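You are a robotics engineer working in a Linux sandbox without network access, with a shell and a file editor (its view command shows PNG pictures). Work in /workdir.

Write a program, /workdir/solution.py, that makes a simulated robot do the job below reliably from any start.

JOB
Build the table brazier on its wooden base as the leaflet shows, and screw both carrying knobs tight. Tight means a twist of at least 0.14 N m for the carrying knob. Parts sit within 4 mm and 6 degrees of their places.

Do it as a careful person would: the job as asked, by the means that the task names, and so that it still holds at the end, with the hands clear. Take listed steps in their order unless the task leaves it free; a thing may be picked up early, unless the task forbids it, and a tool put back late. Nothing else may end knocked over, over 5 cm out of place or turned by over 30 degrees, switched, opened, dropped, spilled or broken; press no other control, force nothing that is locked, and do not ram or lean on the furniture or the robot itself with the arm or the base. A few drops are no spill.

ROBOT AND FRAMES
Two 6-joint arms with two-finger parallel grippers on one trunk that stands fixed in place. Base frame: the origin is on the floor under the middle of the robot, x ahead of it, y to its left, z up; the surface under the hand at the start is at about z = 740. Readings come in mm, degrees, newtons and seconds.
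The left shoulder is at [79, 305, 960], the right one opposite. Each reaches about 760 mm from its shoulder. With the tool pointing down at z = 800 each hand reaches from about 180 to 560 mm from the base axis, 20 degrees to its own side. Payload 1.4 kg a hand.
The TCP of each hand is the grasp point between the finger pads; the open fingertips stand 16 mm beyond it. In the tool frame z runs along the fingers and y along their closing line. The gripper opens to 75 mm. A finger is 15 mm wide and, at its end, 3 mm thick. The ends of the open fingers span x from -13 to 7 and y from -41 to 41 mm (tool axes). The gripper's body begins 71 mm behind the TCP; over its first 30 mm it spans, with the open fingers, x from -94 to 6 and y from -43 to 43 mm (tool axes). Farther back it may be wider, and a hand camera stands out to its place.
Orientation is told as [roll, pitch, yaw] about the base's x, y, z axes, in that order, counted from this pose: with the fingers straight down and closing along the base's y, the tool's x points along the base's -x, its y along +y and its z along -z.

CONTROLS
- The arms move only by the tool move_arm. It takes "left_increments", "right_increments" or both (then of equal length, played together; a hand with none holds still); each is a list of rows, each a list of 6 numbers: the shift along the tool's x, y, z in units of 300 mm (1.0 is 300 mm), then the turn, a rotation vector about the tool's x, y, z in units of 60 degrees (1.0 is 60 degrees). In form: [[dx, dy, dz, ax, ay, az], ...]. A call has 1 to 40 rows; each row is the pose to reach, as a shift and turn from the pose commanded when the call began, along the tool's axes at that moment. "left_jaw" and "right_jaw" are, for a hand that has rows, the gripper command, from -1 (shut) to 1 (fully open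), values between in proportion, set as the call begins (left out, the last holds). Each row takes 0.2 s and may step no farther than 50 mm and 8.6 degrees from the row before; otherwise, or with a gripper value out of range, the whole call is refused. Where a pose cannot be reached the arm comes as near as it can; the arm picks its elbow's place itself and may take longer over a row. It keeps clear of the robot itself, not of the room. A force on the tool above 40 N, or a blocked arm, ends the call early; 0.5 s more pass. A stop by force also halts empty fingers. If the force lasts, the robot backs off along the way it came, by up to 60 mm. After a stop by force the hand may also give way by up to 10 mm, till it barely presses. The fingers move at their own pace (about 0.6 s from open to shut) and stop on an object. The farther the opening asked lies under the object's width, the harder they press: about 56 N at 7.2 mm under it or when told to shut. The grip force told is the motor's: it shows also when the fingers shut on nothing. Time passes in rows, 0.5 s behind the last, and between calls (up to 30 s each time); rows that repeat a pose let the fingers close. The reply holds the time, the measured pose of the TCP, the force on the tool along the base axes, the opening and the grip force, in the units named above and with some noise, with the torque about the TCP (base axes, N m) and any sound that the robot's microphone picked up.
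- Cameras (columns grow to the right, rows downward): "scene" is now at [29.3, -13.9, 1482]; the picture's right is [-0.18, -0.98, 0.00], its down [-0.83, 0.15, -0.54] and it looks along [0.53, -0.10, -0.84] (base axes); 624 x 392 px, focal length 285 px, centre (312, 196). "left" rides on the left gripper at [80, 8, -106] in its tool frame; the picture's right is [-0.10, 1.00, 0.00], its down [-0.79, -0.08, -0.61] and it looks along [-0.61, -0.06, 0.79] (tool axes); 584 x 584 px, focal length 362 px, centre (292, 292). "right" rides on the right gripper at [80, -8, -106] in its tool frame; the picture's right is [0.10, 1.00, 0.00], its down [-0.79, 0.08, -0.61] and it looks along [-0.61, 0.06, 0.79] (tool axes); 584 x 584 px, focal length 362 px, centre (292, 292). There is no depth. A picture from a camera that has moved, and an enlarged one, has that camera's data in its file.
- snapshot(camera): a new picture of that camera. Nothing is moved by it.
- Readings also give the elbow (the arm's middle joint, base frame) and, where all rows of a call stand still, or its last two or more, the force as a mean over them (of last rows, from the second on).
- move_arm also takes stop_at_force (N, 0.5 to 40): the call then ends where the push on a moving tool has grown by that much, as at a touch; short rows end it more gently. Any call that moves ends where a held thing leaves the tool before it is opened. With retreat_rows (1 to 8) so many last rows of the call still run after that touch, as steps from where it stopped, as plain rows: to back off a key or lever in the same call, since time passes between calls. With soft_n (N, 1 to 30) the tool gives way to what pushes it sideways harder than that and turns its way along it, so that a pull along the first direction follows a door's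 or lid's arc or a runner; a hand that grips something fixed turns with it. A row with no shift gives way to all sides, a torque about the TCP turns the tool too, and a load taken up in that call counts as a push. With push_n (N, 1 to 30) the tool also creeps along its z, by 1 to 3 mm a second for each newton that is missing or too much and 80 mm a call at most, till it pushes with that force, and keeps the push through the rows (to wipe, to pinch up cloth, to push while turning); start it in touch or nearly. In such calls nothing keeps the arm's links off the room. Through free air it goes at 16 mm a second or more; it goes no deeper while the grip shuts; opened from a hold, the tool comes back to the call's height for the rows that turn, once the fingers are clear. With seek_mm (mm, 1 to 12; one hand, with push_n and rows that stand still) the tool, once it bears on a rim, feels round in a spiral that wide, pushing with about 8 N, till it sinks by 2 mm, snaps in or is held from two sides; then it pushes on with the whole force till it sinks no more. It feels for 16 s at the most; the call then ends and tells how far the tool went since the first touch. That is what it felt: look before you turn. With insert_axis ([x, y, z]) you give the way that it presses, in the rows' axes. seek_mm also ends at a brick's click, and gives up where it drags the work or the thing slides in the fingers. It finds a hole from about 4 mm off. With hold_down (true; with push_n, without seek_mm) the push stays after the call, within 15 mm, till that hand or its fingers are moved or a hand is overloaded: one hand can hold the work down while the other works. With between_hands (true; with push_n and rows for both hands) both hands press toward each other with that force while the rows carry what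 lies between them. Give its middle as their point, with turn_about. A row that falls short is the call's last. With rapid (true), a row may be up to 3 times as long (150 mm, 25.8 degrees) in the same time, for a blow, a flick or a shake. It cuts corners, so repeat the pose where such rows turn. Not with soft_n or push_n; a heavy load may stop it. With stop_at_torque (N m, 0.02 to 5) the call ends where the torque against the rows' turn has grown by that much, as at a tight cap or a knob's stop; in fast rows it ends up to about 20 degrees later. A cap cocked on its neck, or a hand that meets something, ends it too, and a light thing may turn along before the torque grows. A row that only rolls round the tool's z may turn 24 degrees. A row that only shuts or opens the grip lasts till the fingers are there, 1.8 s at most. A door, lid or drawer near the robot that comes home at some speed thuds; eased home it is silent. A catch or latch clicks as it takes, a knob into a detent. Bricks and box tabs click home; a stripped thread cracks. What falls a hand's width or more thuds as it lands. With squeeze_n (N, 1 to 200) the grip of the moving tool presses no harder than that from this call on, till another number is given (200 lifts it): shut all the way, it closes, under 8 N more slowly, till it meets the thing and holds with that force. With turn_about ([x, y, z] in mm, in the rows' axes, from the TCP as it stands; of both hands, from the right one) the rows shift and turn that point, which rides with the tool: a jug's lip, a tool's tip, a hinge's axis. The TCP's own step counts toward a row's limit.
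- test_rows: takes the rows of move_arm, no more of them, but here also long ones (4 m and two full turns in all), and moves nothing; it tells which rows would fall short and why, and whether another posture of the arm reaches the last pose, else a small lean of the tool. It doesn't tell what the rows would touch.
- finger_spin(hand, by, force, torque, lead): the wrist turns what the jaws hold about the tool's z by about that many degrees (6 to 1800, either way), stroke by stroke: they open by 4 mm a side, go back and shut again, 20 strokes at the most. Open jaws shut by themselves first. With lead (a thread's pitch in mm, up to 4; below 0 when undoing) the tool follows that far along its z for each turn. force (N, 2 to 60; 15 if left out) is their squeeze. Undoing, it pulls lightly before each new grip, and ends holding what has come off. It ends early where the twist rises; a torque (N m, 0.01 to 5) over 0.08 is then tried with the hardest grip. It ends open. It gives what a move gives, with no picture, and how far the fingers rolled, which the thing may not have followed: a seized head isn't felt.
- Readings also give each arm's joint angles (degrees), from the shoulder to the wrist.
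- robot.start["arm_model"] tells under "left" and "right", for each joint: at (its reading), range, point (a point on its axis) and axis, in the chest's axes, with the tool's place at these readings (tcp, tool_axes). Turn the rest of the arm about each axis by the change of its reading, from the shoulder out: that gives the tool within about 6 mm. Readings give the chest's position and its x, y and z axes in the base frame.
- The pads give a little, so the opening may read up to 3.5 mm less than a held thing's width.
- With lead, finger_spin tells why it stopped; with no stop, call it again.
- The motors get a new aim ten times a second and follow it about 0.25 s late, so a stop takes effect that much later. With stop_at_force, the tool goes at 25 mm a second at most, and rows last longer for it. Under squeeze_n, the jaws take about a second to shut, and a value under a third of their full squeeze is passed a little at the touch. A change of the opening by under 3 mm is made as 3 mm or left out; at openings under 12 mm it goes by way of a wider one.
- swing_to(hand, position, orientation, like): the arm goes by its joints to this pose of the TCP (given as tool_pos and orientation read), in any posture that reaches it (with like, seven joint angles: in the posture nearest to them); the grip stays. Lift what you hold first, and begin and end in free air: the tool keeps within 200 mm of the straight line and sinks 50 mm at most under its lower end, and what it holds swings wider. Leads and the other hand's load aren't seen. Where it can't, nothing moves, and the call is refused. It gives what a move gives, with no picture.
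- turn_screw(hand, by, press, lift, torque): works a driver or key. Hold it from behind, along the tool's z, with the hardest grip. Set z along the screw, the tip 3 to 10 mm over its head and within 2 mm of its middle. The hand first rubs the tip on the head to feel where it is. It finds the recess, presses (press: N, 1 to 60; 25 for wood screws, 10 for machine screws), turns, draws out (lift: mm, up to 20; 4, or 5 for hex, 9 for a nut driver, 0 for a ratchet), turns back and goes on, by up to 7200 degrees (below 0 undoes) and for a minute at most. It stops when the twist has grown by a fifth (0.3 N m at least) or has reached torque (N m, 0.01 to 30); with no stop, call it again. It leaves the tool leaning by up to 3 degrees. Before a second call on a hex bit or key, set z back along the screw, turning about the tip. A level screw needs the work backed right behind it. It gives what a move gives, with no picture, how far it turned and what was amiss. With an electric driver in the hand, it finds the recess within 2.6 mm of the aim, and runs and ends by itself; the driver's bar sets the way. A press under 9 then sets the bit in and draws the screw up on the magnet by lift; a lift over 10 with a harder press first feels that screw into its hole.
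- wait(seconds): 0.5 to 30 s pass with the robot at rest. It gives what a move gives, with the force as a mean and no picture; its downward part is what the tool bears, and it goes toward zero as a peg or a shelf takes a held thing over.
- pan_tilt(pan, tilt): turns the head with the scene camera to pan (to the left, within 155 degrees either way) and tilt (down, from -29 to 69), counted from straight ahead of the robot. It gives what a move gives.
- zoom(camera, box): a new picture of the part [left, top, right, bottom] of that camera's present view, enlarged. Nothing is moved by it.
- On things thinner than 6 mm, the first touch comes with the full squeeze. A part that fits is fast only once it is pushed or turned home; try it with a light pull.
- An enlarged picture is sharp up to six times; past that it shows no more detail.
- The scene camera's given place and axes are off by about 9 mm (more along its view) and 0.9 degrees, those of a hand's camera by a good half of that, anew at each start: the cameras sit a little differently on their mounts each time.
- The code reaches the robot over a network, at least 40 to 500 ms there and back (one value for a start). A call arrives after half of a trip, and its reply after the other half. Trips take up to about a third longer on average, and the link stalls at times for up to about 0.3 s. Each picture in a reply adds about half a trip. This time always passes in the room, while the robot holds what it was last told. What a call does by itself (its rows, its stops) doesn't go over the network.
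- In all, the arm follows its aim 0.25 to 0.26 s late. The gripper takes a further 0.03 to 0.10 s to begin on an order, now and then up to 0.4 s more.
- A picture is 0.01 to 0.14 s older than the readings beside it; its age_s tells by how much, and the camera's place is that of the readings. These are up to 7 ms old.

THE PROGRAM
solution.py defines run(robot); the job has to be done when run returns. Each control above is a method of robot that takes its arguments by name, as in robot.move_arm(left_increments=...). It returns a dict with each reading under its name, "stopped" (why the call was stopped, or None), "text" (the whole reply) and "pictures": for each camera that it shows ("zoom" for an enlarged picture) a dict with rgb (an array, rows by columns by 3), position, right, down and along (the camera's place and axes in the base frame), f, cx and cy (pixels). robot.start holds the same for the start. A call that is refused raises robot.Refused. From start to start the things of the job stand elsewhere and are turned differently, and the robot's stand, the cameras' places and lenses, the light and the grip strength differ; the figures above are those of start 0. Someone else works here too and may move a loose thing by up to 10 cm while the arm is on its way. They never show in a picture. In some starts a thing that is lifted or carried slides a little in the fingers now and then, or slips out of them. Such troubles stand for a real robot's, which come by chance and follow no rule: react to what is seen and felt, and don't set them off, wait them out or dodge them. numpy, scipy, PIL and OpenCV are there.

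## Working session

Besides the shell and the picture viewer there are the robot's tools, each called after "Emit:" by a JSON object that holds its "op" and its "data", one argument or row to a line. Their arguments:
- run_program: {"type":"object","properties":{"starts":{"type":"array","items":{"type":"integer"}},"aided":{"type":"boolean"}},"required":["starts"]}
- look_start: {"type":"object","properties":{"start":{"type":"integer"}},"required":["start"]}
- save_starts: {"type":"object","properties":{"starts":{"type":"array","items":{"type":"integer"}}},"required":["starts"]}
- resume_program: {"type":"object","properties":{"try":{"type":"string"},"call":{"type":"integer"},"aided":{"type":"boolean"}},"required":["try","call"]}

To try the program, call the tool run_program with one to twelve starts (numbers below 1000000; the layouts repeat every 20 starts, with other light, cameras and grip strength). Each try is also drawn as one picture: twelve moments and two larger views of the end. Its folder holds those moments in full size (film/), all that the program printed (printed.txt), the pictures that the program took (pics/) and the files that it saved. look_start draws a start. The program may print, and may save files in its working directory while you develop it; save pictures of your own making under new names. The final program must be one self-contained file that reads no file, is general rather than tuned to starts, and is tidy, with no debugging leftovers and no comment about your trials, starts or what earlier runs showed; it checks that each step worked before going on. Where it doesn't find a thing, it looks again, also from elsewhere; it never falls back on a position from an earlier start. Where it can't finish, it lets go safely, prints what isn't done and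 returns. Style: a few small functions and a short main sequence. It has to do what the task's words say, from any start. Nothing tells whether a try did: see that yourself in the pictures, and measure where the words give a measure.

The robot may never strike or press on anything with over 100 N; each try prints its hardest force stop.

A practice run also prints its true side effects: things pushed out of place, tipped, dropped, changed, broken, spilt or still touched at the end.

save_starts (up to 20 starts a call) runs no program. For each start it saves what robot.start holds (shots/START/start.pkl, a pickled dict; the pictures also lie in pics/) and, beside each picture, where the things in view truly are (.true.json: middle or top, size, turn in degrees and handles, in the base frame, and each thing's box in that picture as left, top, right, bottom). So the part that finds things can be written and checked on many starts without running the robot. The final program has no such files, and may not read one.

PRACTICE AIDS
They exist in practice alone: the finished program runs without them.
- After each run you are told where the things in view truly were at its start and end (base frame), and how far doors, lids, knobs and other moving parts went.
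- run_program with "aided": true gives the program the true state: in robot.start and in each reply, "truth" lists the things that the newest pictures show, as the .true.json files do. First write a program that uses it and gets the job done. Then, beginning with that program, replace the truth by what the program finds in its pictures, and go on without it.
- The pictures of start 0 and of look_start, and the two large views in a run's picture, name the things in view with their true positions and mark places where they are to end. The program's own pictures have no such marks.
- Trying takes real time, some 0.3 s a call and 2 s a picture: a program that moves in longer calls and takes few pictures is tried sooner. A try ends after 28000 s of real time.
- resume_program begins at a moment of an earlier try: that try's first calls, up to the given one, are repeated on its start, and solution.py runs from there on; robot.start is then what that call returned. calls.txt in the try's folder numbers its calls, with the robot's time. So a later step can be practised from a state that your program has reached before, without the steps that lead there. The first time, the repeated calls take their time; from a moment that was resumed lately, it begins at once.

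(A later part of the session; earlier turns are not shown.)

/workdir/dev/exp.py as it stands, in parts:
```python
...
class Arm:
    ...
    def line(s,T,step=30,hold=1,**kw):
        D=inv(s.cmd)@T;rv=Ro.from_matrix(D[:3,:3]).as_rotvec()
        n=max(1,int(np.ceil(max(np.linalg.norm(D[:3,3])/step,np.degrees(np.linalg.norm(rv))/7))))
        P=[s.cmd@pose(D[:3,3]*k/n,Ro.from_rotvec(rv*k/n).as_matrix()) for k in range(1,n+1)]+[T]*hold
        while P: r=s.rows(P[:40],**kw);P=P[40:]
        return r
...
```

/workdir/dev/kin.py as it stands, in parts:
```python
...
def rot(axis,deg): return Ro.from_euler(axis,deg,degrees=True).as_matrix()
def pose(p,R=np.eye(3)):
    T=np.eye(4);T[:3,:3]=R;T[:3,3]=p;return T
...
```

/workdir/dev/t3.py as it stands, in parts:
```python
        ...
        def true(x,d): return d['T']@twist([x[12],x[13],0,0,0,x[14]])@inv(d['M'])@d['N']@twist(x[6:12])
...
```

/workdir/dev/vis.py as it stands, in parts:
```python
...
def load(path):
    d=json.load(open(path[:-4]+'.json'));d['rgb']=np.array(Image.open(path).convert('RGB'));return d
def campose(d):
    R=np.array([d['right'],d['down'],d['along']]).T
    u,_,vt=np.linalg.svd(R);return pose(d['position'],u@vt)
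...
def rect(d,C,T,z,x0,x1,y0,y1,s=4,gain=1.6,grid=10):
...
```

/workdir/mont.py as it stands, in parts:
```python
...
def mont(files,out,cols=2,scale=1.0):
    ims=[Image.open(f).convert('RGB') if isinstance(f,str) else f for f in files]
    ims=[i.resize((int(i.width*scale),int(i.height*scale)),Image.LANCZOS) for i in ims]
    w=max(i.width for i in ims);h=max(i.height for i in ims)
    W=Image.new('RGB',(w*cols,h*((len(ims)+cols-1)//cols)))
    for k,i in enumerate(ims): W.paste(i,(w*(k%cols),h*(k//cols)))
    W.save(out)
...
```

```bash
cd /workdir; ls; ls dev runs; cat dev/kin.py; cat dev/exp.py
```

```text
dev
mont.py
pics
runs
shots
solution.py
start0
tmp
dev:
cal.pkl
e1.py
e2.py
e3.py
exp.py
fing.pkl
fit.py
kin.py
models.py
t1.py
t2.py
t3.py
t4.py
t5.py
t6.py
t7.py
t8.py
t9.py
vis.py

runs:
002_start0
003_start0
004_start8
005_start8
006_start8
007_start10
007_start15
007_start16
007_start4
import numpy as np
from scipy.spatial.transform import Rotation as Ro, Slerp
SIDE={'left':1,'right':-1}
TCP=np.array([44.0,0,166.33])
def rot(axis,deg): return Ro.from_euler(axis,deg,degrees=True).as_matrix()
def pose(p,R=np.eye(3)):
    T=np.eye(4);T[:3,:3]=R;T[:3,3]=p;return T
def inv(T): return pose(-T[:3,:3].T@T[:3,3],T[:3,:3].T)
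DOWN=np.diag([-1.,1,-1])
def fk(hand,q):
    az,a,b,c,e,r=q
    s=np.radians([a,a+b,a+b+c]);L=np.array([264,252.25,74])
    w=np.array([60,300*SIDE[hand],960])+rot('z',az)@[20+L@np.sin(s),0,L@np.cos(s)]
    R=rot('ZYX',[az,a+b+c,e])@rot('z',r)
    return pose(w+R@TCP,R)
LO=np.array([-140,-86,14,-72,-85,-116]);HI=np.array([140,116,159,99.5,85,116])
def ik(hand,T):
    R=T[:3,:3];w=T[:3,3]-R@TCP-[60,300*SIDE[hand],960]
    az=np.degrees(np.arctan2(w[1],w[0]))
    p,e,r=Ro.from_matrix(rot('z',-az)@R).as_euler('YXZ',degrees=True)
    p%=360
    u=np.hypot(w[0],w[1])-20-74*np.sin(np.radians(p));v=w[2]-74*np.cos(np.radians(p))
    cb=(u*u+v*v-264**2-252.25**2)/(2*264*252.25)
    b=np.arccos(np.clip(cb,-1,1))
    a=np.degrees(np.arctan2(u,v)-np.arctan2(252.25*np.sin(b),264+252.25*np.cos(b)))
    b=np.degrees(b)
    return np.array([az,a,b,p-a-b,e,r])
def margin(hand,T):
    q=ik(hand,T);return min((q-LO).min(),(HI-q).min())
def tool(p,yaw=0,tilt=0,az=0):
    """tool down with the given yaw, then leaning forward by tilt along azimuth az"""
    return pose(p,rot('z',az)@rot('y',-tilt)@rot('z',yaw-az)@DOWN)
def read(r,hand):
    return pose(r[hand+'_tool_pos'],rot('xyz',r[hand+'_orientation'])@DOWN)
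import json,time
LOG=[]
class Arm:
    def __init__(s,robot,hand):
        s.robot=robot;s.hand=hand;s.cmd=read(robot.start,hand);s.now=s.cmd.copy();s.r=robot.start
    def rows(s,poses,**kw):
        rows=[]
        for T in poses:
            D=inv(s.cmd)@T
            rows.append([*map(float,D[:3,3]/300),*map(float,Ro.from_matrix(D[:3,:3]).as_rotvec(degrees=True)/60)])
        if 'jaw' in kw: kw[s.hand+'_jaw']=kw.pop('jaw')/37.5-1
        r=s.robot.move_arm(**{s.hand+'_increments':rows},**kw)
        s.r=r;s.now=read(r,s.hand);s.cmd=poses[-1]
        if r['stopped']: print('STOP',r['stopped']);s.cmd=s.now.copy()
        LOG.append(dict(kind='move',hand=s.hand,cmd=poses[-1].tolist(),now=s.now.tolist(),f=r[s.hand+'_wrist_force'],t=r['time_s'],j=r[s.hand+'_joint angles'],w=r[s.hand+'_width']))
        return r
    def line(s,T,step=30,hold=1,**kw):
        D=inv(s.cmd)@T;rv=Ro.from_matrix(D[:3,:3]).as_rotvec()
        n=max(1,int(np.ceil(max(np.linalg.norm(D[:3,3])/step,np.degrees(np.linalg.norm(rv))/7))))
        P=[s.cmd@pose(D[:3,3]*k/n,Ro.from_rotvec(rv*k/n).as_matrix()) for k in range(1,n+1)]+[T]*hold
        while P: r=s.rows(P[:40],**kw);P=P[40:]
        return r
    def joint(s,T,**kw):
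        q0=ik(s.hand,s.cmd);q1=ik(s.hand,T)
        if margin(s.hand,T)<0: print('UNREACH',q1.round(0))
        n=max(1,int(np.ceil(max(np.abs(q1-q0).sum()/7,np.linalg.norm(T[:3,3]-s.cmd[:3,3])/35))))
        P=[fk(s.hand,q0+(q1-q0)*k/n) for k in range(1,n+1)];P+=P[-1:]
        while P: r=s.rows(P[:40],**kw);P=P[40:]
        return r
    def report(s,tag=''):
        print(tag,s.hand,'t',s.r['time_s'],'dp',(s.now[:3,3]-s.cmd[:3,3]).round(1),'dq',(ik(s.hand,s.now)-ik(s.hand,s.cmd)).round(2),'q',ik(s.hand,s.now).round(1),'F',s.r[s.hand+'_wrist_force'],'w',s.r[s.hand+'_width'])
    def snap(s,box=None):
        r=s.robot.zoom(camera=s.hand,box=box) if box else s.robot.snapshot(camera=s.hand)
        LOG.append(dict(kind='pic',hand=s.hand,now=s.now.tolist(),w=s.r[s.hand+'_width']))
        return r
def dump(): json.dump(LOG,open('log.json','w'))
np.set_printoptions(suppress=True,linewidth=200)
```

```bash
cd /workdir; cat dev/fit.py; cat dev/models.py; cat dev/vis.py; cat mont.py
```

```text
import cv2,numpy as np
from scipy.spatial import ConvexHull
from scipy.ndimage import gaussian_filter1d, maximum_filter1d
from kin import *
def move(T,P): return np.asarray(P,float)@T[:3,:3].T+T[:3,3]
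def twist(x): return pose(x[:3],Ro.from_rotvec(x[3:],degrees=True).as_matrix())
def untwist(T): return np.r_[T[:3,3],Ro.from_matrix(T[:3,:3]).as_rotvec(degrees=True)]
def box(x,y,z): return np.array([[a,b,c] for a in x for b in y for c in z],float)
def lathe(profile,n=24):
    a=np.arange(n)*2*np.pi/n
    return np.array([[r*np.cos(t),r*np.sin(t),z] for r,z in profile for t in a])
class Shape:
    def __init__(s,solids,tints=None,spacing=3.0):
        s.solids=solids;s.planes=[];rows=[];off=0
        for k,V in enumerate(solids):
            h=ConvexHull(V);s.planes.append(np.unique(h.equations.round(5),axis=0))
            for i,near in enumerate(h.neighbors):
                for m,j in enumerate(near):
                    n1,n2=h.equations[i,:3],h.equations[j,:3]
                    if j>i and n1@n2<.9999:
                        a,b=np.delete(h.simplices[i],m);L=np.linalg.norm(V[b]-V[a]);n=max(1,round(L/spacing))
                        for t in (np.arange(n)+.5)/n:
                            rows.append([*(V[a]+t*(V[b]-V[a])),*(V[b]-V[a])/L,*n1,*n2,L/n/spacing,k,a+off,b+off,t])
            off+=len(V)
        E=np.array(rows)
        p,n1,n2=E[:,:3],E[:,6:9],E[:,9:12];false=s.inside(p+.1*(n1+n2))
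        for a,b in((n1,n2),(n2,n1)):
            on=b-a*(a*b).sum(1)[:,None];on*=.4/np.linalg.norm(on,axis=1)[:,None]
            false|=s.inside(p+on-.18*a)&~s.inside(p+on+.18*a)
        E=E[~false]
        s.p,s.t,s.n1,s.n2,s.w,s.solid=E[:,:3],E[:,3:6],E[:,6:9],E[:,9:12],E[:,12],E[:,13].astype(int)
        s.ab=E[:,14:];s.sharp=(s.n1*s.n2).sum(1)<.8
        s.tint=np.array([(tints or {}).get(k,(0,0,0)) for k in range(len(solids))],float)[s.solid]
    def inside(s,P):
        return np.any([(P@h[:,:3].T+h[:,3]).max(1)<-1e-3 for h in s.planes],0)
    def hides(s,eye,P,grow=-.15):
        hid=np.zeros(len(P),bool)
        for h in s.planes:
            a=h[:,:3]@eye+h[:,3]-grow;b=P@h[:,:3].T+h[:,3]-grow
            k=np.flatnonzero(~((a>0)&(b>0)).any(1));b=b[k]
            t=a/np.where(np.abs(a-b)<1e-9,1e-9,a-b)
            hid[k]|=np.where(a>0,t,0).max(1)<np.where(b>0,t,1).min(1)
        return hid
class View:
    def __init__(s,d):
        s.rgb=d['rgb'];s.f=d['f'];s.c=np.array([d['cx']-.5,d['cy']-.5])
        u,_,vt=np.linalg.svd(np.array([d['right'],d['down'],d['along']]).T);s.read=pose(d['position'],u@vt);s.pose=s.read
        r,g,b=cv2.GaussianBlur(s.rgb.astype(np.float32),(0,0),.7).transpose(2,0,1);L=(r+g+b)/3+6
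        s.tone=np.dstack([L,(r-b)/L,(g-(r+b)/2)/L])
        G=np.stack([cv2.Sobel(s.tone,cv2.CV_32F,1-k,k) for k in(0,1)]);G[...,1:]*=L[...,None]
        s.grad=G/np.maximum(1.5*np.median(np.abs(G[:,::3,::3]),axis=(0,1,2)),2).astype(np.float32);s.maps={}
    def px(s,X): return X[...,:2]/np.maximum(X[...,2:],1)*s.f+s.c
    def gaps(s,tint):
        if tint not in s.maps:
            out=[];h,w=s.rgb.shape[:2]
            for a in np.arange(8)*np.pi/8:
                c,n=np.float32([np.cos(a),np.sin(a)]);K=np.zeros((7,7),np.float32)
                for k in range(-3,4): K[3+round(k*c),3-round(k*n)]+=1/7
                gn,gt=(cv2.filter2D(s.grad[0]*p+s.grad[1]*q,-1,K) for p,q in((c,n),(-n,c)))
                for sign in(1,-1) if any(tint) else(1,):
                    r=response(sign*gn,gt,tint);sh=(round(n*1.2),round(c*1.2))
                    edge=(r>EDGE)&(r>=np.roll(r,sh,(0,1)))&(r>=np.roll(r,(-sh[0],-sh[1]),(0,1)))
                    out.append(cv2.distanceTransform((~edge).astype(np.uint8),cv2.DIST_L2,3).clip(0,250).astype(np.uint8))
            s.maps[tint]=np.array(out[::2]+out[1::2] if any(tint) else out+out)
        return s.maps[tint]
EDGE=3.2
def response(gn,gt,tint):
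    if any(tint): t=np.float32(tint);return np.maximum(0,-gn@t-.7*np.abs(gt@t))
    return np.sqrt(np.maximum(0,(gn*gn-gt*gt)@np.ones(3,np.float32)))
def cover(view,others):
    m=np.zeros(view.rgb.shape[:2],np.uint8)
    for sh,N,grow in others:
        for V in sh.solids:
            X=move(N,V);X=X[X[:,2]>5]
            if len(X)>2:
                hull=cv2.convexHull(view.px(X).clip(-5e3,5e3).astype(np.int32));cv2.fillConvexPoly(m,hull,1);cv2.polylines(m,[hull],True,1,2*grow+1)
    m[:4]=m[-4:]=m[:,:4]=m[:,-4:]=1
    return m
def pick(img,uv):
    h,w=img.shape[-2:];return np.clip(uv[...,1]+.5,0,h-1).astype(int),np.clip(uv[...,0]+.5,0,w-1).astype(int)
def outline(view,shape,M,mask=None,solids=()):
    eye=inv(M)[:3,3];ray=eye-shape.p;ray/=np.linalg.norm(ray,axis=1)[:,None]
    f1=(ray*shape.n1).sum(1);f2=(ray*shape.n2).sum(1)
    rim=(f1>0)!=(f2>0)
    X=move(M,shape.p);uv=view.px(X)
    ok=(rim|((f1>0)&shape.sharp))&(X[:,2]>15)&(np.abs(uv-292)<380).all(1)
    if mask is not None: ok&=mask[pick(mask,uv)]==0
    k=np.flatnonzero(ok);k=k[~shape.hides(eye,shape.p[k])]
    for sh,N,grow in solids:
        k=k[~sh.hides(inv(N)[:3,3],move(inv(N),X[k]),grow)]
    X=X[k];t=view.px(X+shape.t[k]@M[:3,:3].T)-uv[k];L=np.linalg.norm(t,axis=1)+1e-9;t/=L[:,None]
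    n=t[:,::-1]*[1,-1]
    n*=np.where(((view.px(X+(shape.n1+shape.n2)[k]@M[:3,:3].T*.1)-uv[k])*n).sum(1)<0,-1,1)[:,None]
    tint=shape.tint[k]*rim[k,None]
    w=shape.w[k]*np.minimum(1,L*X[:,2]/view.f*1.3)*np.minimum(1,view.f/X[:,2])*np.where(rim[k],1,.5)*(1+tint.any(1))
    return dict(k=k,X=X,uv=uv[k],n=n,tint=tint,w=w)
STEP=.5
def measure(view,m,reach):
    s=np.arange(-reach,reach+STEP/2,STEP);n=m['n'].astype(np.float32);t=n[:,::-1]*np.float32([1,-1]);gx=gy=0
    for a in range(-3,4):
        q=(m['uv'][:,None]+n[:,None]*s[:,None]+t[:,None]*a).astype(np.float32)
        gx,gy=(old+cv2.remap(g,q[...,0],q[...,1],cv2.INTER_CUBIC)/7 for old,g in zip((gx,gy),view.grad))
    gn,gt=(gx*d[:,:1,None]+gy*d[:,1:,None] for d in(n,t));r=np.zeros(gn.shape[:2])
    for tint in np.unique(m['tint'],axis=0):
        k=(m['tint']==tint).all(1);r[k]=response(gn[k],gt[k],tint)
    top=(r==maximum_filter1d(r,3,axis=1));top[:,[0,-1]]=False
    a,b=np.roll(r,1,1),np.roll(r,-1,1)
    m['at']=s+STEP*np.clip(.5*(b-a)/np.maximum(2*r-a-b,1e-9),-.5,.5)
    m['st']=r**4/(r**4+EDGE**4)*top*np.sqrt(r/(maximum_filter1d(r,11,axis=1)+1e-9))
    return m
def jac(view,X,n,G):
    g=np.c_[n,-(n*X[:,:2]).sum(1)/X[:,2]]*(view.f/X[:,2])[:,None]
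    return np.c_[g@G[:3,:3],np.radians(np.cross(X-G[:3,3],g))@G[:3,:3]]
def pull(m,d,sig):
    e=m['st']*np.exp(-.5*((m['at']-d[:,None])/sig)**2);tot=e.sum(1)
    return (e*m['at']).sum(1)/(tot+1e-9),m['w']*tot/(tot+.3)
def search(view,shape,M0,cov,mask,solids,rng,keep=3):
    m=outline(view,shape,M0,None,solids);J=jac(view,m['X'],m['n'],M0);seen=mask[pick(mask,m['uv'])]==0
    if seen.sum()<3: return [M0]
    spread=np.median(np.sqrt(np.einsum('ij,jk,ik->i',J[seen],cov,J[seen])))
    if spread<1.2: return [M0]
    k=rng.choice(len(J),300,p=m['w']/m['w'].sum());P=shape.p[m['k'][k]];n=m['n'][k]
    tints,kind=np.unique(m['tint'][k],axis=0,return_inverse=True)
    D=np.concatenate([view.gaps(tuple(t)) for t in tints]);D[:,mask>0]=255
    layer=kind.ravel()*16+np.rint(np.arctan2(n[:,1],n[:,0])*8/np.pi).astype(int)%16
    L=np.linalg.cholesky(cov);Z=np.zeros((1,6));H=L.T@J[seen].T@J[seen]@L/seen.sum()
    for i,sig in enumerate(np.geomspace(max(spread/2.5,1.5),1.2,7)):
        step=np.linalg.cholesky(np.linalg.inv(np.eye(6)+H/(1.5*sig)**2))*.8 if i else np.eye(6)*1.3
        Z=np.r_[Z,Z[rng.integers(len(Z),size=1500)]+rng.normal(size=(1500,6))@step.T]
        x=Z@L.T;X=(P@Ro.from_rotvec(x[:,3:],degrees=True).as_matrix().transpose(0,2,1)+x[:,None,:3])@M0[:3,:3].T+M0[:3,3]
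        d=D[(layer,*pick(mask,view.px(X)))];table=np.exp(-.5*(np.arange(256)/sig)**2)
        table[255]=np.median(table[d[d<255]].mean(keepdims=True))
        score=table[d].sum(1)/max(30,(d<255).sum(1).mean())*80-.5*(Z*Z).sum(1)
        Z=Z[np.argsort(-score)[:400]];best=[0]
        for j in range(len(Z)):
            e=Z[best]-Z[j]
            if len(best)<30 and np.einsum('ij,jk,ik->i',e,H,e).min()>sig**2: best.append(j)
        Z=Z[best]
    return [M0@twist(L@z) for z in Z[:keep]]
def refine(view,shape,M,M0,cov,mask,solids):
    info=np.linalg.inv(cov)
    for sigmas in((2,2,1.5,1.5,1.2),(1.2,1,1),(.8,.8,.8)):
        m=outline(view,shape,M,mask,solids)
        if len(m['k'])<3: return M0,cov,0,0,-1e9
        measure(view,m,3*sigmas[0]+1);J=jac(view,m['X'],m['n'],M);x0=untwist(inv(M)@M0);x=np.zeros(6)
        for sig in sigmas:
            y,w=pull(m,J@x,sig);W=w/(6*sig*sig)
            H=J.T@(J*W[:,None])+info;x=np.linalg.solve(H,J.T@(W*y)+info@x0)
        M=M@twist(x)
    q=w.sum()/m['w'].sum()
    return M,np.linalg.inv(H),q,m['w'].sum(),100*q-.5*(x-x0)@info@(x-x0)
def fit(view,shape,M0,cov,mask,solids=(),rng=np.random.default_rng(0)):
    return max((refine(view,shape,M,M0,cov,mask,solids) for M in search(view,shape,M0,cov,mask,solids,rng)),key=lambda r:r[-1])[:4]
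def draw(view,items,mask=None,scale=2,gain=1.5):
    im=cv2.resize(view.rgb,None,fx=scale,fy=scale,interpolation=cv2.INTER_CUBIC)
    im=(255*np.clip(im/255*gain,0,1)**.8).astype(np.uint8)
    for shape,M,col in items:
        for p in (outline(view,shape,M,mask)['uv']+.5)*scale-.5: cv2.circle(im,(int(p[0]*16),int(p[1]*16)),10,col,-1,cv2.LINE_AA,4)
    return im
from fit import *
WARM=(0,1,0)
BP=dict(wx=175,wy=96,wz=22,wr=5,sx=118,sy=92,sz=24,hu=106,hi=2,ho=6,hv=45,hz=46,hc=42,ht=4.3,ru=96,r1=3,r2=7,r3=63,r4=67,rz=30,rc=26,rt=2,cx=1,cz=28,c1=8,c2=62,lw=6,l1=87,l2=91,lz=38,lc=33,lt=2.5,su=150,sr=4,stz=38)
def base_solids(P=BP):
    globals().update(P)
    V=[]
    for c in box((-1,1),(-1,1),(-1,1)):
        mid=c*[wx-wr,wy-wr,wz/2-wr]+[0,0,wz/2]
        V+=[mid+wr*c*d/np.linalg.norm(d) for d in np.array([[1,0,0],[0,1,0],[0,0,1],[1,1,0],[1,0,1],[0,1,1],[1,1,1],[2.4,0,1],[1,0,2.4],[0,2.4,1],[0,1,2.4]])]
    S=[np.array(V),box((-sx,sx),(-sy,sy),(wz,sz))]
    def wall(a,b,top,shoulder,z): return [(a,sz),(b,sz),(b,z),(top,z),(a,shoulder)]
    for s in(-1,1):
        for t in(-1,1):
            S.append(np.array([[s*hu+t*u,v,z] for u,z in wall(hi,ho,ht,hc,hz) for v in(-hv,hv)]))
            S.append(np.array([[s*hu+u,t*v,z] for v,z in wall(l1,l2,l1+lt,lc,lz) for u in(-lw,lw)]))
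        S.append(np.array([[u,s*v,z] for v,z in wall(r2,r1,r2-rt,rc,rz) for u in(-ru,ru)]))
        S.append(np.array([[u,s*v,z] for v,z in wall(r3,r4,r3+rt,rc,rz) for u in(-ru,ru)]))
        S.append(box((-cx,cx),(s*c1,s*c2),(sz,cz)))
        S.append(lathe([(sr,wz),(sr,stz)],12)+[s*su,0,0])
    return S
def base(P=BP): return Shape(base_solids(P),{0:WARM,1:(0,-1,0)})

FP=dict(x0=6.7,z0=13.5,t0=2.75,f0=-5.5,x1=7.4,z1=-13.7,t1=6.9,f1=-25.8,x2=8.5,z2=-49.6,t2=20.5,f2=-47.2,x3=6.2,z3=-64.5,t3=26,f3=-62)
def finger_solids(w,P=FP):
    S=[]
    for side in(1,-1):
        lev=[np.array([[x,side*(w/2+y),P[f'z{i}']] for x,y in[(P[f'x{i}'],0),(P[f'x{i}'],P[f't{i}']),(P[f'f{i}'],0),(P[f'f{i}'],P[f't{i}']*.8)]]) for i in range(4)]
        S+=[np.vstack(lev[i:i+2]) for i in range(3)]
    return S
def fingers(w,P=FP): return Shape(finger_solids(w,P),{k:(-1,0,0) for k in range(6)},2.0)
def gripper(w): return Shape(finger_solids(w)+[box((-94,8),(-75,75),(-100,-63))],spacing=50)
import json,cv2,numpy as np
from PIL import Image
from kin import *
def load(path):
    d=json.load(open(path[:-4]+'.json'));d['rgb']=np.array(Image.open(path).convert('RGB'));return d
def campose(d):
    R=np.array([d['right'],d['down'],d['along']]).T
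    u,_,vt=np.linalg.svd(R);return pose(d['position'],u@vt)
def proj(d,C,P):
    X=(np.asarray(P,float)-C[:3,3])@C[:3,:3];return X[...,:2]/X[...,2:]*d['f']+[d['cx']-.5,d['cy']-.5]
def rect(d,C,T,z,x0,x1,y0,y1,s=4,gain=1.6,grid=10):
    xs=np.arange(x0,x1,1/s);ys=np.arange(y0,y1,1/s)
    X,Y=np.meshgrid(xs,ys[::-1]);P=np.stack([X,Y,0*X+z],-1)@T[:3,:3].T+T[:3,3]
    uv=proj(d,C,P).astype(np.float32)
    im=cv2.remap(d['rgb'],uv[...,0],uv[...,1],cv2.INTER_CUBIC)
    im=(255*(np.clip(im/255*gain,0,1))**.8).astype(np.uint8)
    if grid:
      for x in range(int(np.ceil(x0/grid))*grid,int(x1),grid):
        for y in range(int(np.ceil(y0/grid))*grid,int(y1),grid):
            cv2.circle(im,(int((x-x0)*s),int((ys[-1]-y)*s)),1,(0,255,0),-1)
        if x%20==0: cv2.putText(im,str(x),(int((x-x0)*s)-10,12),0,.4,(255,255,0),1)
      for y in range(int(np.ceil(y0/grid))*grid,int(y1),grid):
        if y%20==0: cv2.putText(im,str(y),(0,int((ys[-1]-y)*s)+4),0,.4,(255,255,0),1)
    return im
import sys
from PIL import Image
def mont(files,out,cols=2,scale=1.0):
    ims=[Image.open(f).convert('RGB') if isinstance(f,str) else f for f in files]
    ims=[i.resize((int(i.width*scale),int(i.height*scale)),Image.LANCZOS) for i in ims]
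    w=max(i.width for i in ims);h=max(i.height for i in ims)
    W=Image.new('RGB',(w*cols,h*((len(ims)+cols-1)//cols)))
    for k,i in enumerate(ims): W.paste(i,(w*(k%cols),h*(k//cols)))
    W.save(out)
if __name__=='__main__':
    mont(sys.argv[4:],sys.argv[1],int(sys.argv[2]),float(sys.argv[3]))
```

View /workdir/start0/pics/000_scene.png

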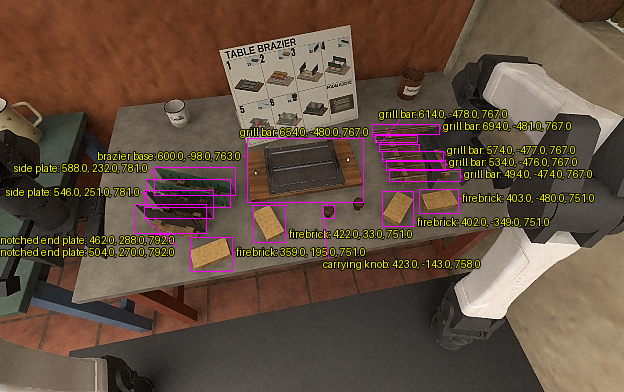

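```bash
cd /workdir; ls runs/003_start0/pics | head -50; ls runs/007_start16/pics | wc -l; cat dev/e3.py; cat shots/0/pics/*scene.true.json 2>/dev/null | head -c 3000 || ls shots/0
```

```text
000_left.json
000_left.png
000_right.json
000_right.png
000_scene.json
000_scene.png
001_zoom.json
001_zoom.png
002_zoom.json
002_zoom.png
003_zoom.json
003_zoom.png
004_zoom.json
004_zoom.png
005_zoom.json
005_zoom.png
006_zoom.json
006_zoom.png
007_zoom.json
007_zoom.png
008_zoom.json
008_zoom.png
009_zoom.json
009_zoom.png
010_zoom.json
010_zoom.png
011_zoom.json
011_zoom.png
012_left.json
012_left.png
114
def run(robot):
    L=Arm(robot,'left');R=Arm(robot,'right')
    b=[t for t in robot.start['truth'] if t['name']=='brazier base'][0]
    LOG.append(dict(kind='truth',b=b))
    c=np.array(b['centre'])
    L.joint(tool([250,480,950],20));R.joint(tool([250,-480,950],-20))
    robot.pan_tilt(pan=0,tilt=56)
    r=robot.snapshot(camera='scene');p=r['pictures']['scene']
    d=c-p['position'];u=p['cx']+p['f']*(d@p['right'])/(d@p['along']);v=p['cy']+p['f']*(d@p['down'])/(d@p['along'])
    robot.zoom(camera='scene',box=[int(u-70),int(v-44),int(u+70),int(v+44)])
    if c[0]>580:
        B=pose([c[0],c[1],740],rot('z',b['yaw']));yaw=b['yaw']+90
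        def at(A,dz,dv=0): return tool((B@[-106*SIDE[A.hand],-35+dv,dz,1])[:3],yaw,28,yaw)
        for A in (L,R):
            A.joint(at(A,120,-20),jaw=45);A.line(at(A,48));A.report();A.snap();A.line(A.cmd,hold=4,jaw=0);A.report()
        for dv in (-40,-80,-110,-125):
            rows={}
            for A in (L,R):
                D=inv(A.cmd)@at(A,48,dv);rows[A.hand+'_increments']=[[*map(float,D[:3,3]/300*k/6),0,0,0] for k in range(1,7)];A.cmd=at(A,48,dv)
            r=robot.move_arm(**rows)
            for A in (L,R): A.r=r;A.now=read(r,A.hand);A.report()
            print([(t['centre'],t['yaw']) for t in r['truth'] if t['name']=='brazier base'])
        for A in (L,R):
            A.line(A.now.copy());A.line(A.cmd,hold=4,jaw=45);A.line(pose([0,0,100])@A.cmd)
        robot.snapshot(camera='scene');return
    rng=np.random.default_rng(int(c[0]))
    for A in (R,L):
        s=SIDE[A.hand];n=0
        while n<14:
            p=c+[rng.uniform(-90,50),s*rng.uniform(0,150),rng.uniform(75,130)]
            T=tool(p,-s*rng.uniform(-15,110),rng.choice([0,0,rng.uniform(0,28)]),rng.uniform(-90,90))
            if margin(A.hand,T)<3 or ik(A.hand,T)[2]<28: continue
            n+=1
            A.joint(T);A.snap()
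            if n%2:
                A.line(pose(rng.normal(size=3)*3)@T,hold=2);A.snap()
        A.joint(tool([250,480*SIDE[A.hand],950],20*SIDE[A.hand]))
        for w in (75,50,25,8,0):
            A.line(A.cmd,hold=4,jaw=w);A.snap()
    dump()
{"time_s": 0.0, "things": [{"name": "brazier base", "centre": [600.0, -98.0, 763.0], "size": [350.0, 192.0, 46.0], "yaw": -90.0, "tilt": 0, "foot_top_z": [740.0, 786.0], "box": [247, 138, 363, 202]}, {"name": "firebrick", "centre": [359.0, 195.0, 751.0], "size": [97.0, 54.0, 22.0], "yaw": 103.0, "tilt": 0, "foot_top_z": [740.0, 762.0], "box": [190, 237, 232, 271]}, {"name": "firebrick", "centre": [422.0, 33.0, 751.0], "size": [97.0, 54.0, 22.0], "yaw": 20.0, "tilt": 0, "foot_top_z": [740.0, 762.0], "box": [253, 205, 285, 242]}, {"name": "firebrick", "centre": [402.0, -349.0, 751.0], "size": [97.0, 54.0, 22.0], "yaw": 135.0, "tilt": 0, "foot_top_z": [740.0, 762.0], "box": [382, 191, 413, 226]}, {"name": "firebrick", "centre": [403.0, -480.0, 751.0], "size": [97.0, 54.0, 22.0], "yaw": -89.0, "tilt": 0, "foot_top_z": [740.0, 762.0], "box": [419, 189, 458, 213]}, {"name": "notched end plate", "centre": [462.0, 288.0, 792.0], "size": [172.0, 3.0, 84.0], "yaw": -114.0, "tilt": 0, "foot_top_z": [750.0, 834.0], "box": [135, 204, 206, 233]}, {"name": "side plate", "centre": [546.0, 251.0, 781.0], "size": [240.0, 3.0, 62.0], "yaw": -114.0, "tilt": 0, "foot_top_z": [750.0, 812.0], "box": [146, 179, 230, 207]}, {"name": "notched end plate", "centre": [504.0, 270.0, 792.0], "size": [172.0, 3.0, 84.0], "yaw": -114.0, "tilt": 0, "foot_top_z": [750.0, 834.0], "box": [144, 190, 213, 218]}, {"name": "side plate", "centre": [588.0, 232.0, 781.0], "size": [240.0, 3.0, 62.0], "yaw": -114.0, "tilt": 0, "foot_top_z": [750.0, 812.0], "box": [154, 167,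 235, 195]}, {"name": "grill bar", "centre": [494.0, -474.0, 767.0], "size": [240.0, 10.0, 10.0], "yaw": -92.0, "tilt": 9, "foot_top_z": [761.0, 773.0], "box": [389, 169, 460, 181]}, {"name": "grill bar", "centre": [534.0, -476.0, 767.0], "size": [240.0, 10.0, 10.0], "yaw": -92.0, "tilt": 9, "foot_top_z": [761.0, 773.0], "box": [386, 160, 445, 170]}, {"name": "grill bar", "centre": [574.0, -477.0, 767.0], "size": [240.0, 10.0, 10.0], "yaw": -92.0, "tilt": 9, "foot_top_z": [761.0, 773.0], "box": [382, 151, 443, 161]}, {"name": "grill bar", "centre": [614.0, -478.0, 767.0], "size": [240.0, 10.0, 10.0], "yaw": -92.0, "tilt": 9, "foot_top_z": [761.0, 773.0], "box": [379, 144, 419, 151]}, {"name": "grill bar", "centre": [654.0, -480.0, 767.0], "size": [240.0, 10.0, 10.0], "yaw": -92.0, "tilt": 9, "foot_top_z": [761.0, 773.0], "box": [375, 135, 417, 142]}, {"name": "grill bar", "centre": [694.0, -481.0, 767.0], "size": [240.0, 10.0, 10.0], "yaw": -92.0, "tilt": 9, "foot_top_z": [761.0, 773.0], "box": [372, 124, 439, 134]}, {"name": "carrying knob", "centre": [423.0, -143.0, 758.0], "size": [32.0, 32.0, 37.0], "yaw": -22.0, "tilt": 0, "foot_top_z": [740.0, 777.0], "box": [323, 205, 334, 218]}]}
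```

```bash
cd /workdir; python mont.py tmp/m.png 3 1.0 runs/003_start0/pics/00[1-9]_zoom.png
```

```text
(no output)
```

View /workdir/tmp/m.png

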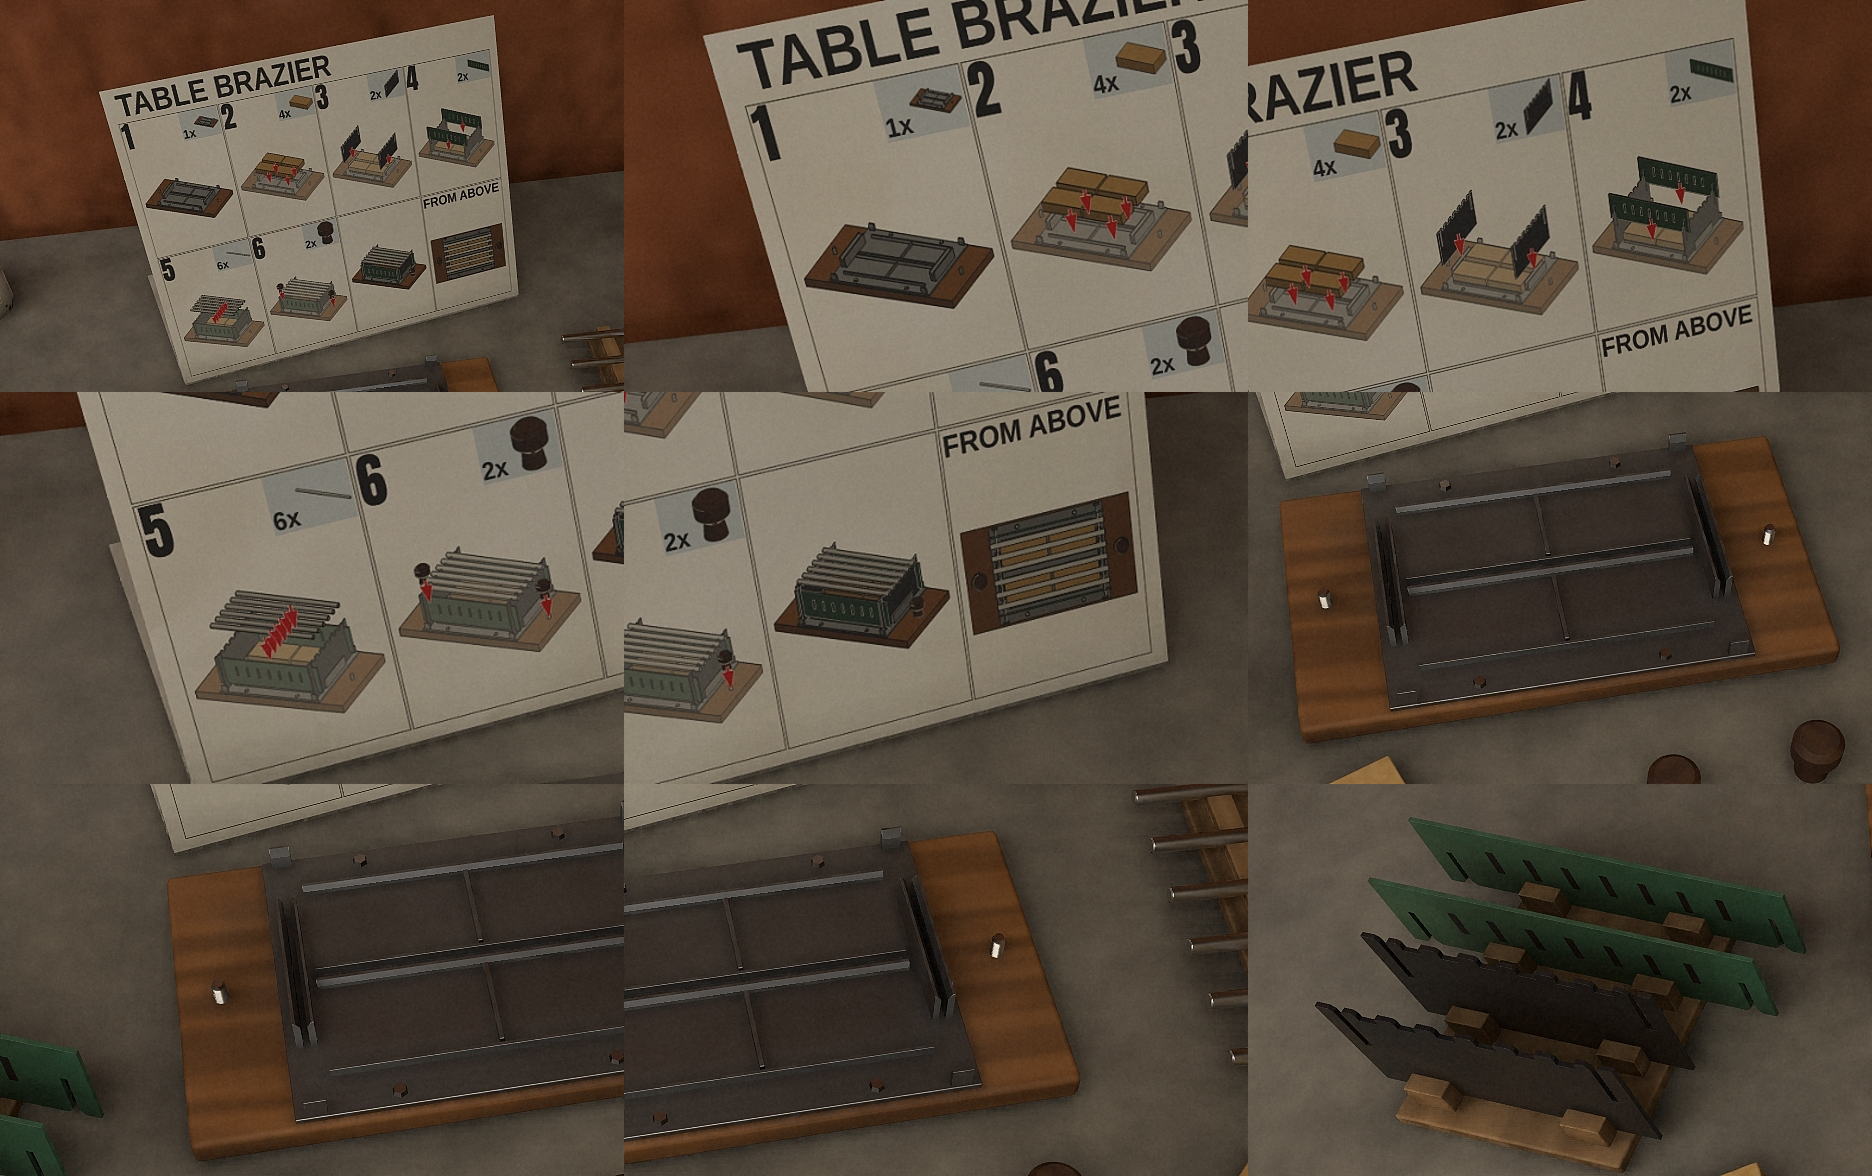

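```bash
cd /workdir/dev; cat > t10.py <<'E'
import sys;sys.path.insert(0,'..')
from vis import *;from mont import mont
import glob
ims=[]
for s in range(20):
    f=glob.glob(f'../shots/{s}/pics/*scene.png')[0];d=load(f);C=campose(d)
    T=pose([0,0,740],rot('z',-90))
    im=rect(d,C,T,0,-800,800,100,950,s=.3,gain=1.3,grid=0).copy()
    P=lambda x,y:(int((800-y)*.3),int((950-x)*.3))
    for x in range(200,900,100): cv2.line(im,P(x,800),P(x,770),(255,255,0),1);cv2.putText(im,str(x),P(x-10,765),0,.3,(255,255,0))
    for t in json.load(open(f[:-4]+'.true.json'))['things']:
        c=t['centre'];b=cv2.boxPoints(((c[0],c[1]),tuple(t['size'][:2]),t['yaw']))
        cv2.polylines(im,[np.array([P(*p) for p in b])],True,(0,255,255),1)
    cv2.putText(im,str(s),(440,20),0,.6,(255,255,255),2)
    ims.append(Image.fromarray(im))
mont(ims,'../tmp/m.png',4)
E
python t10.py
```

```text
(no output)
```

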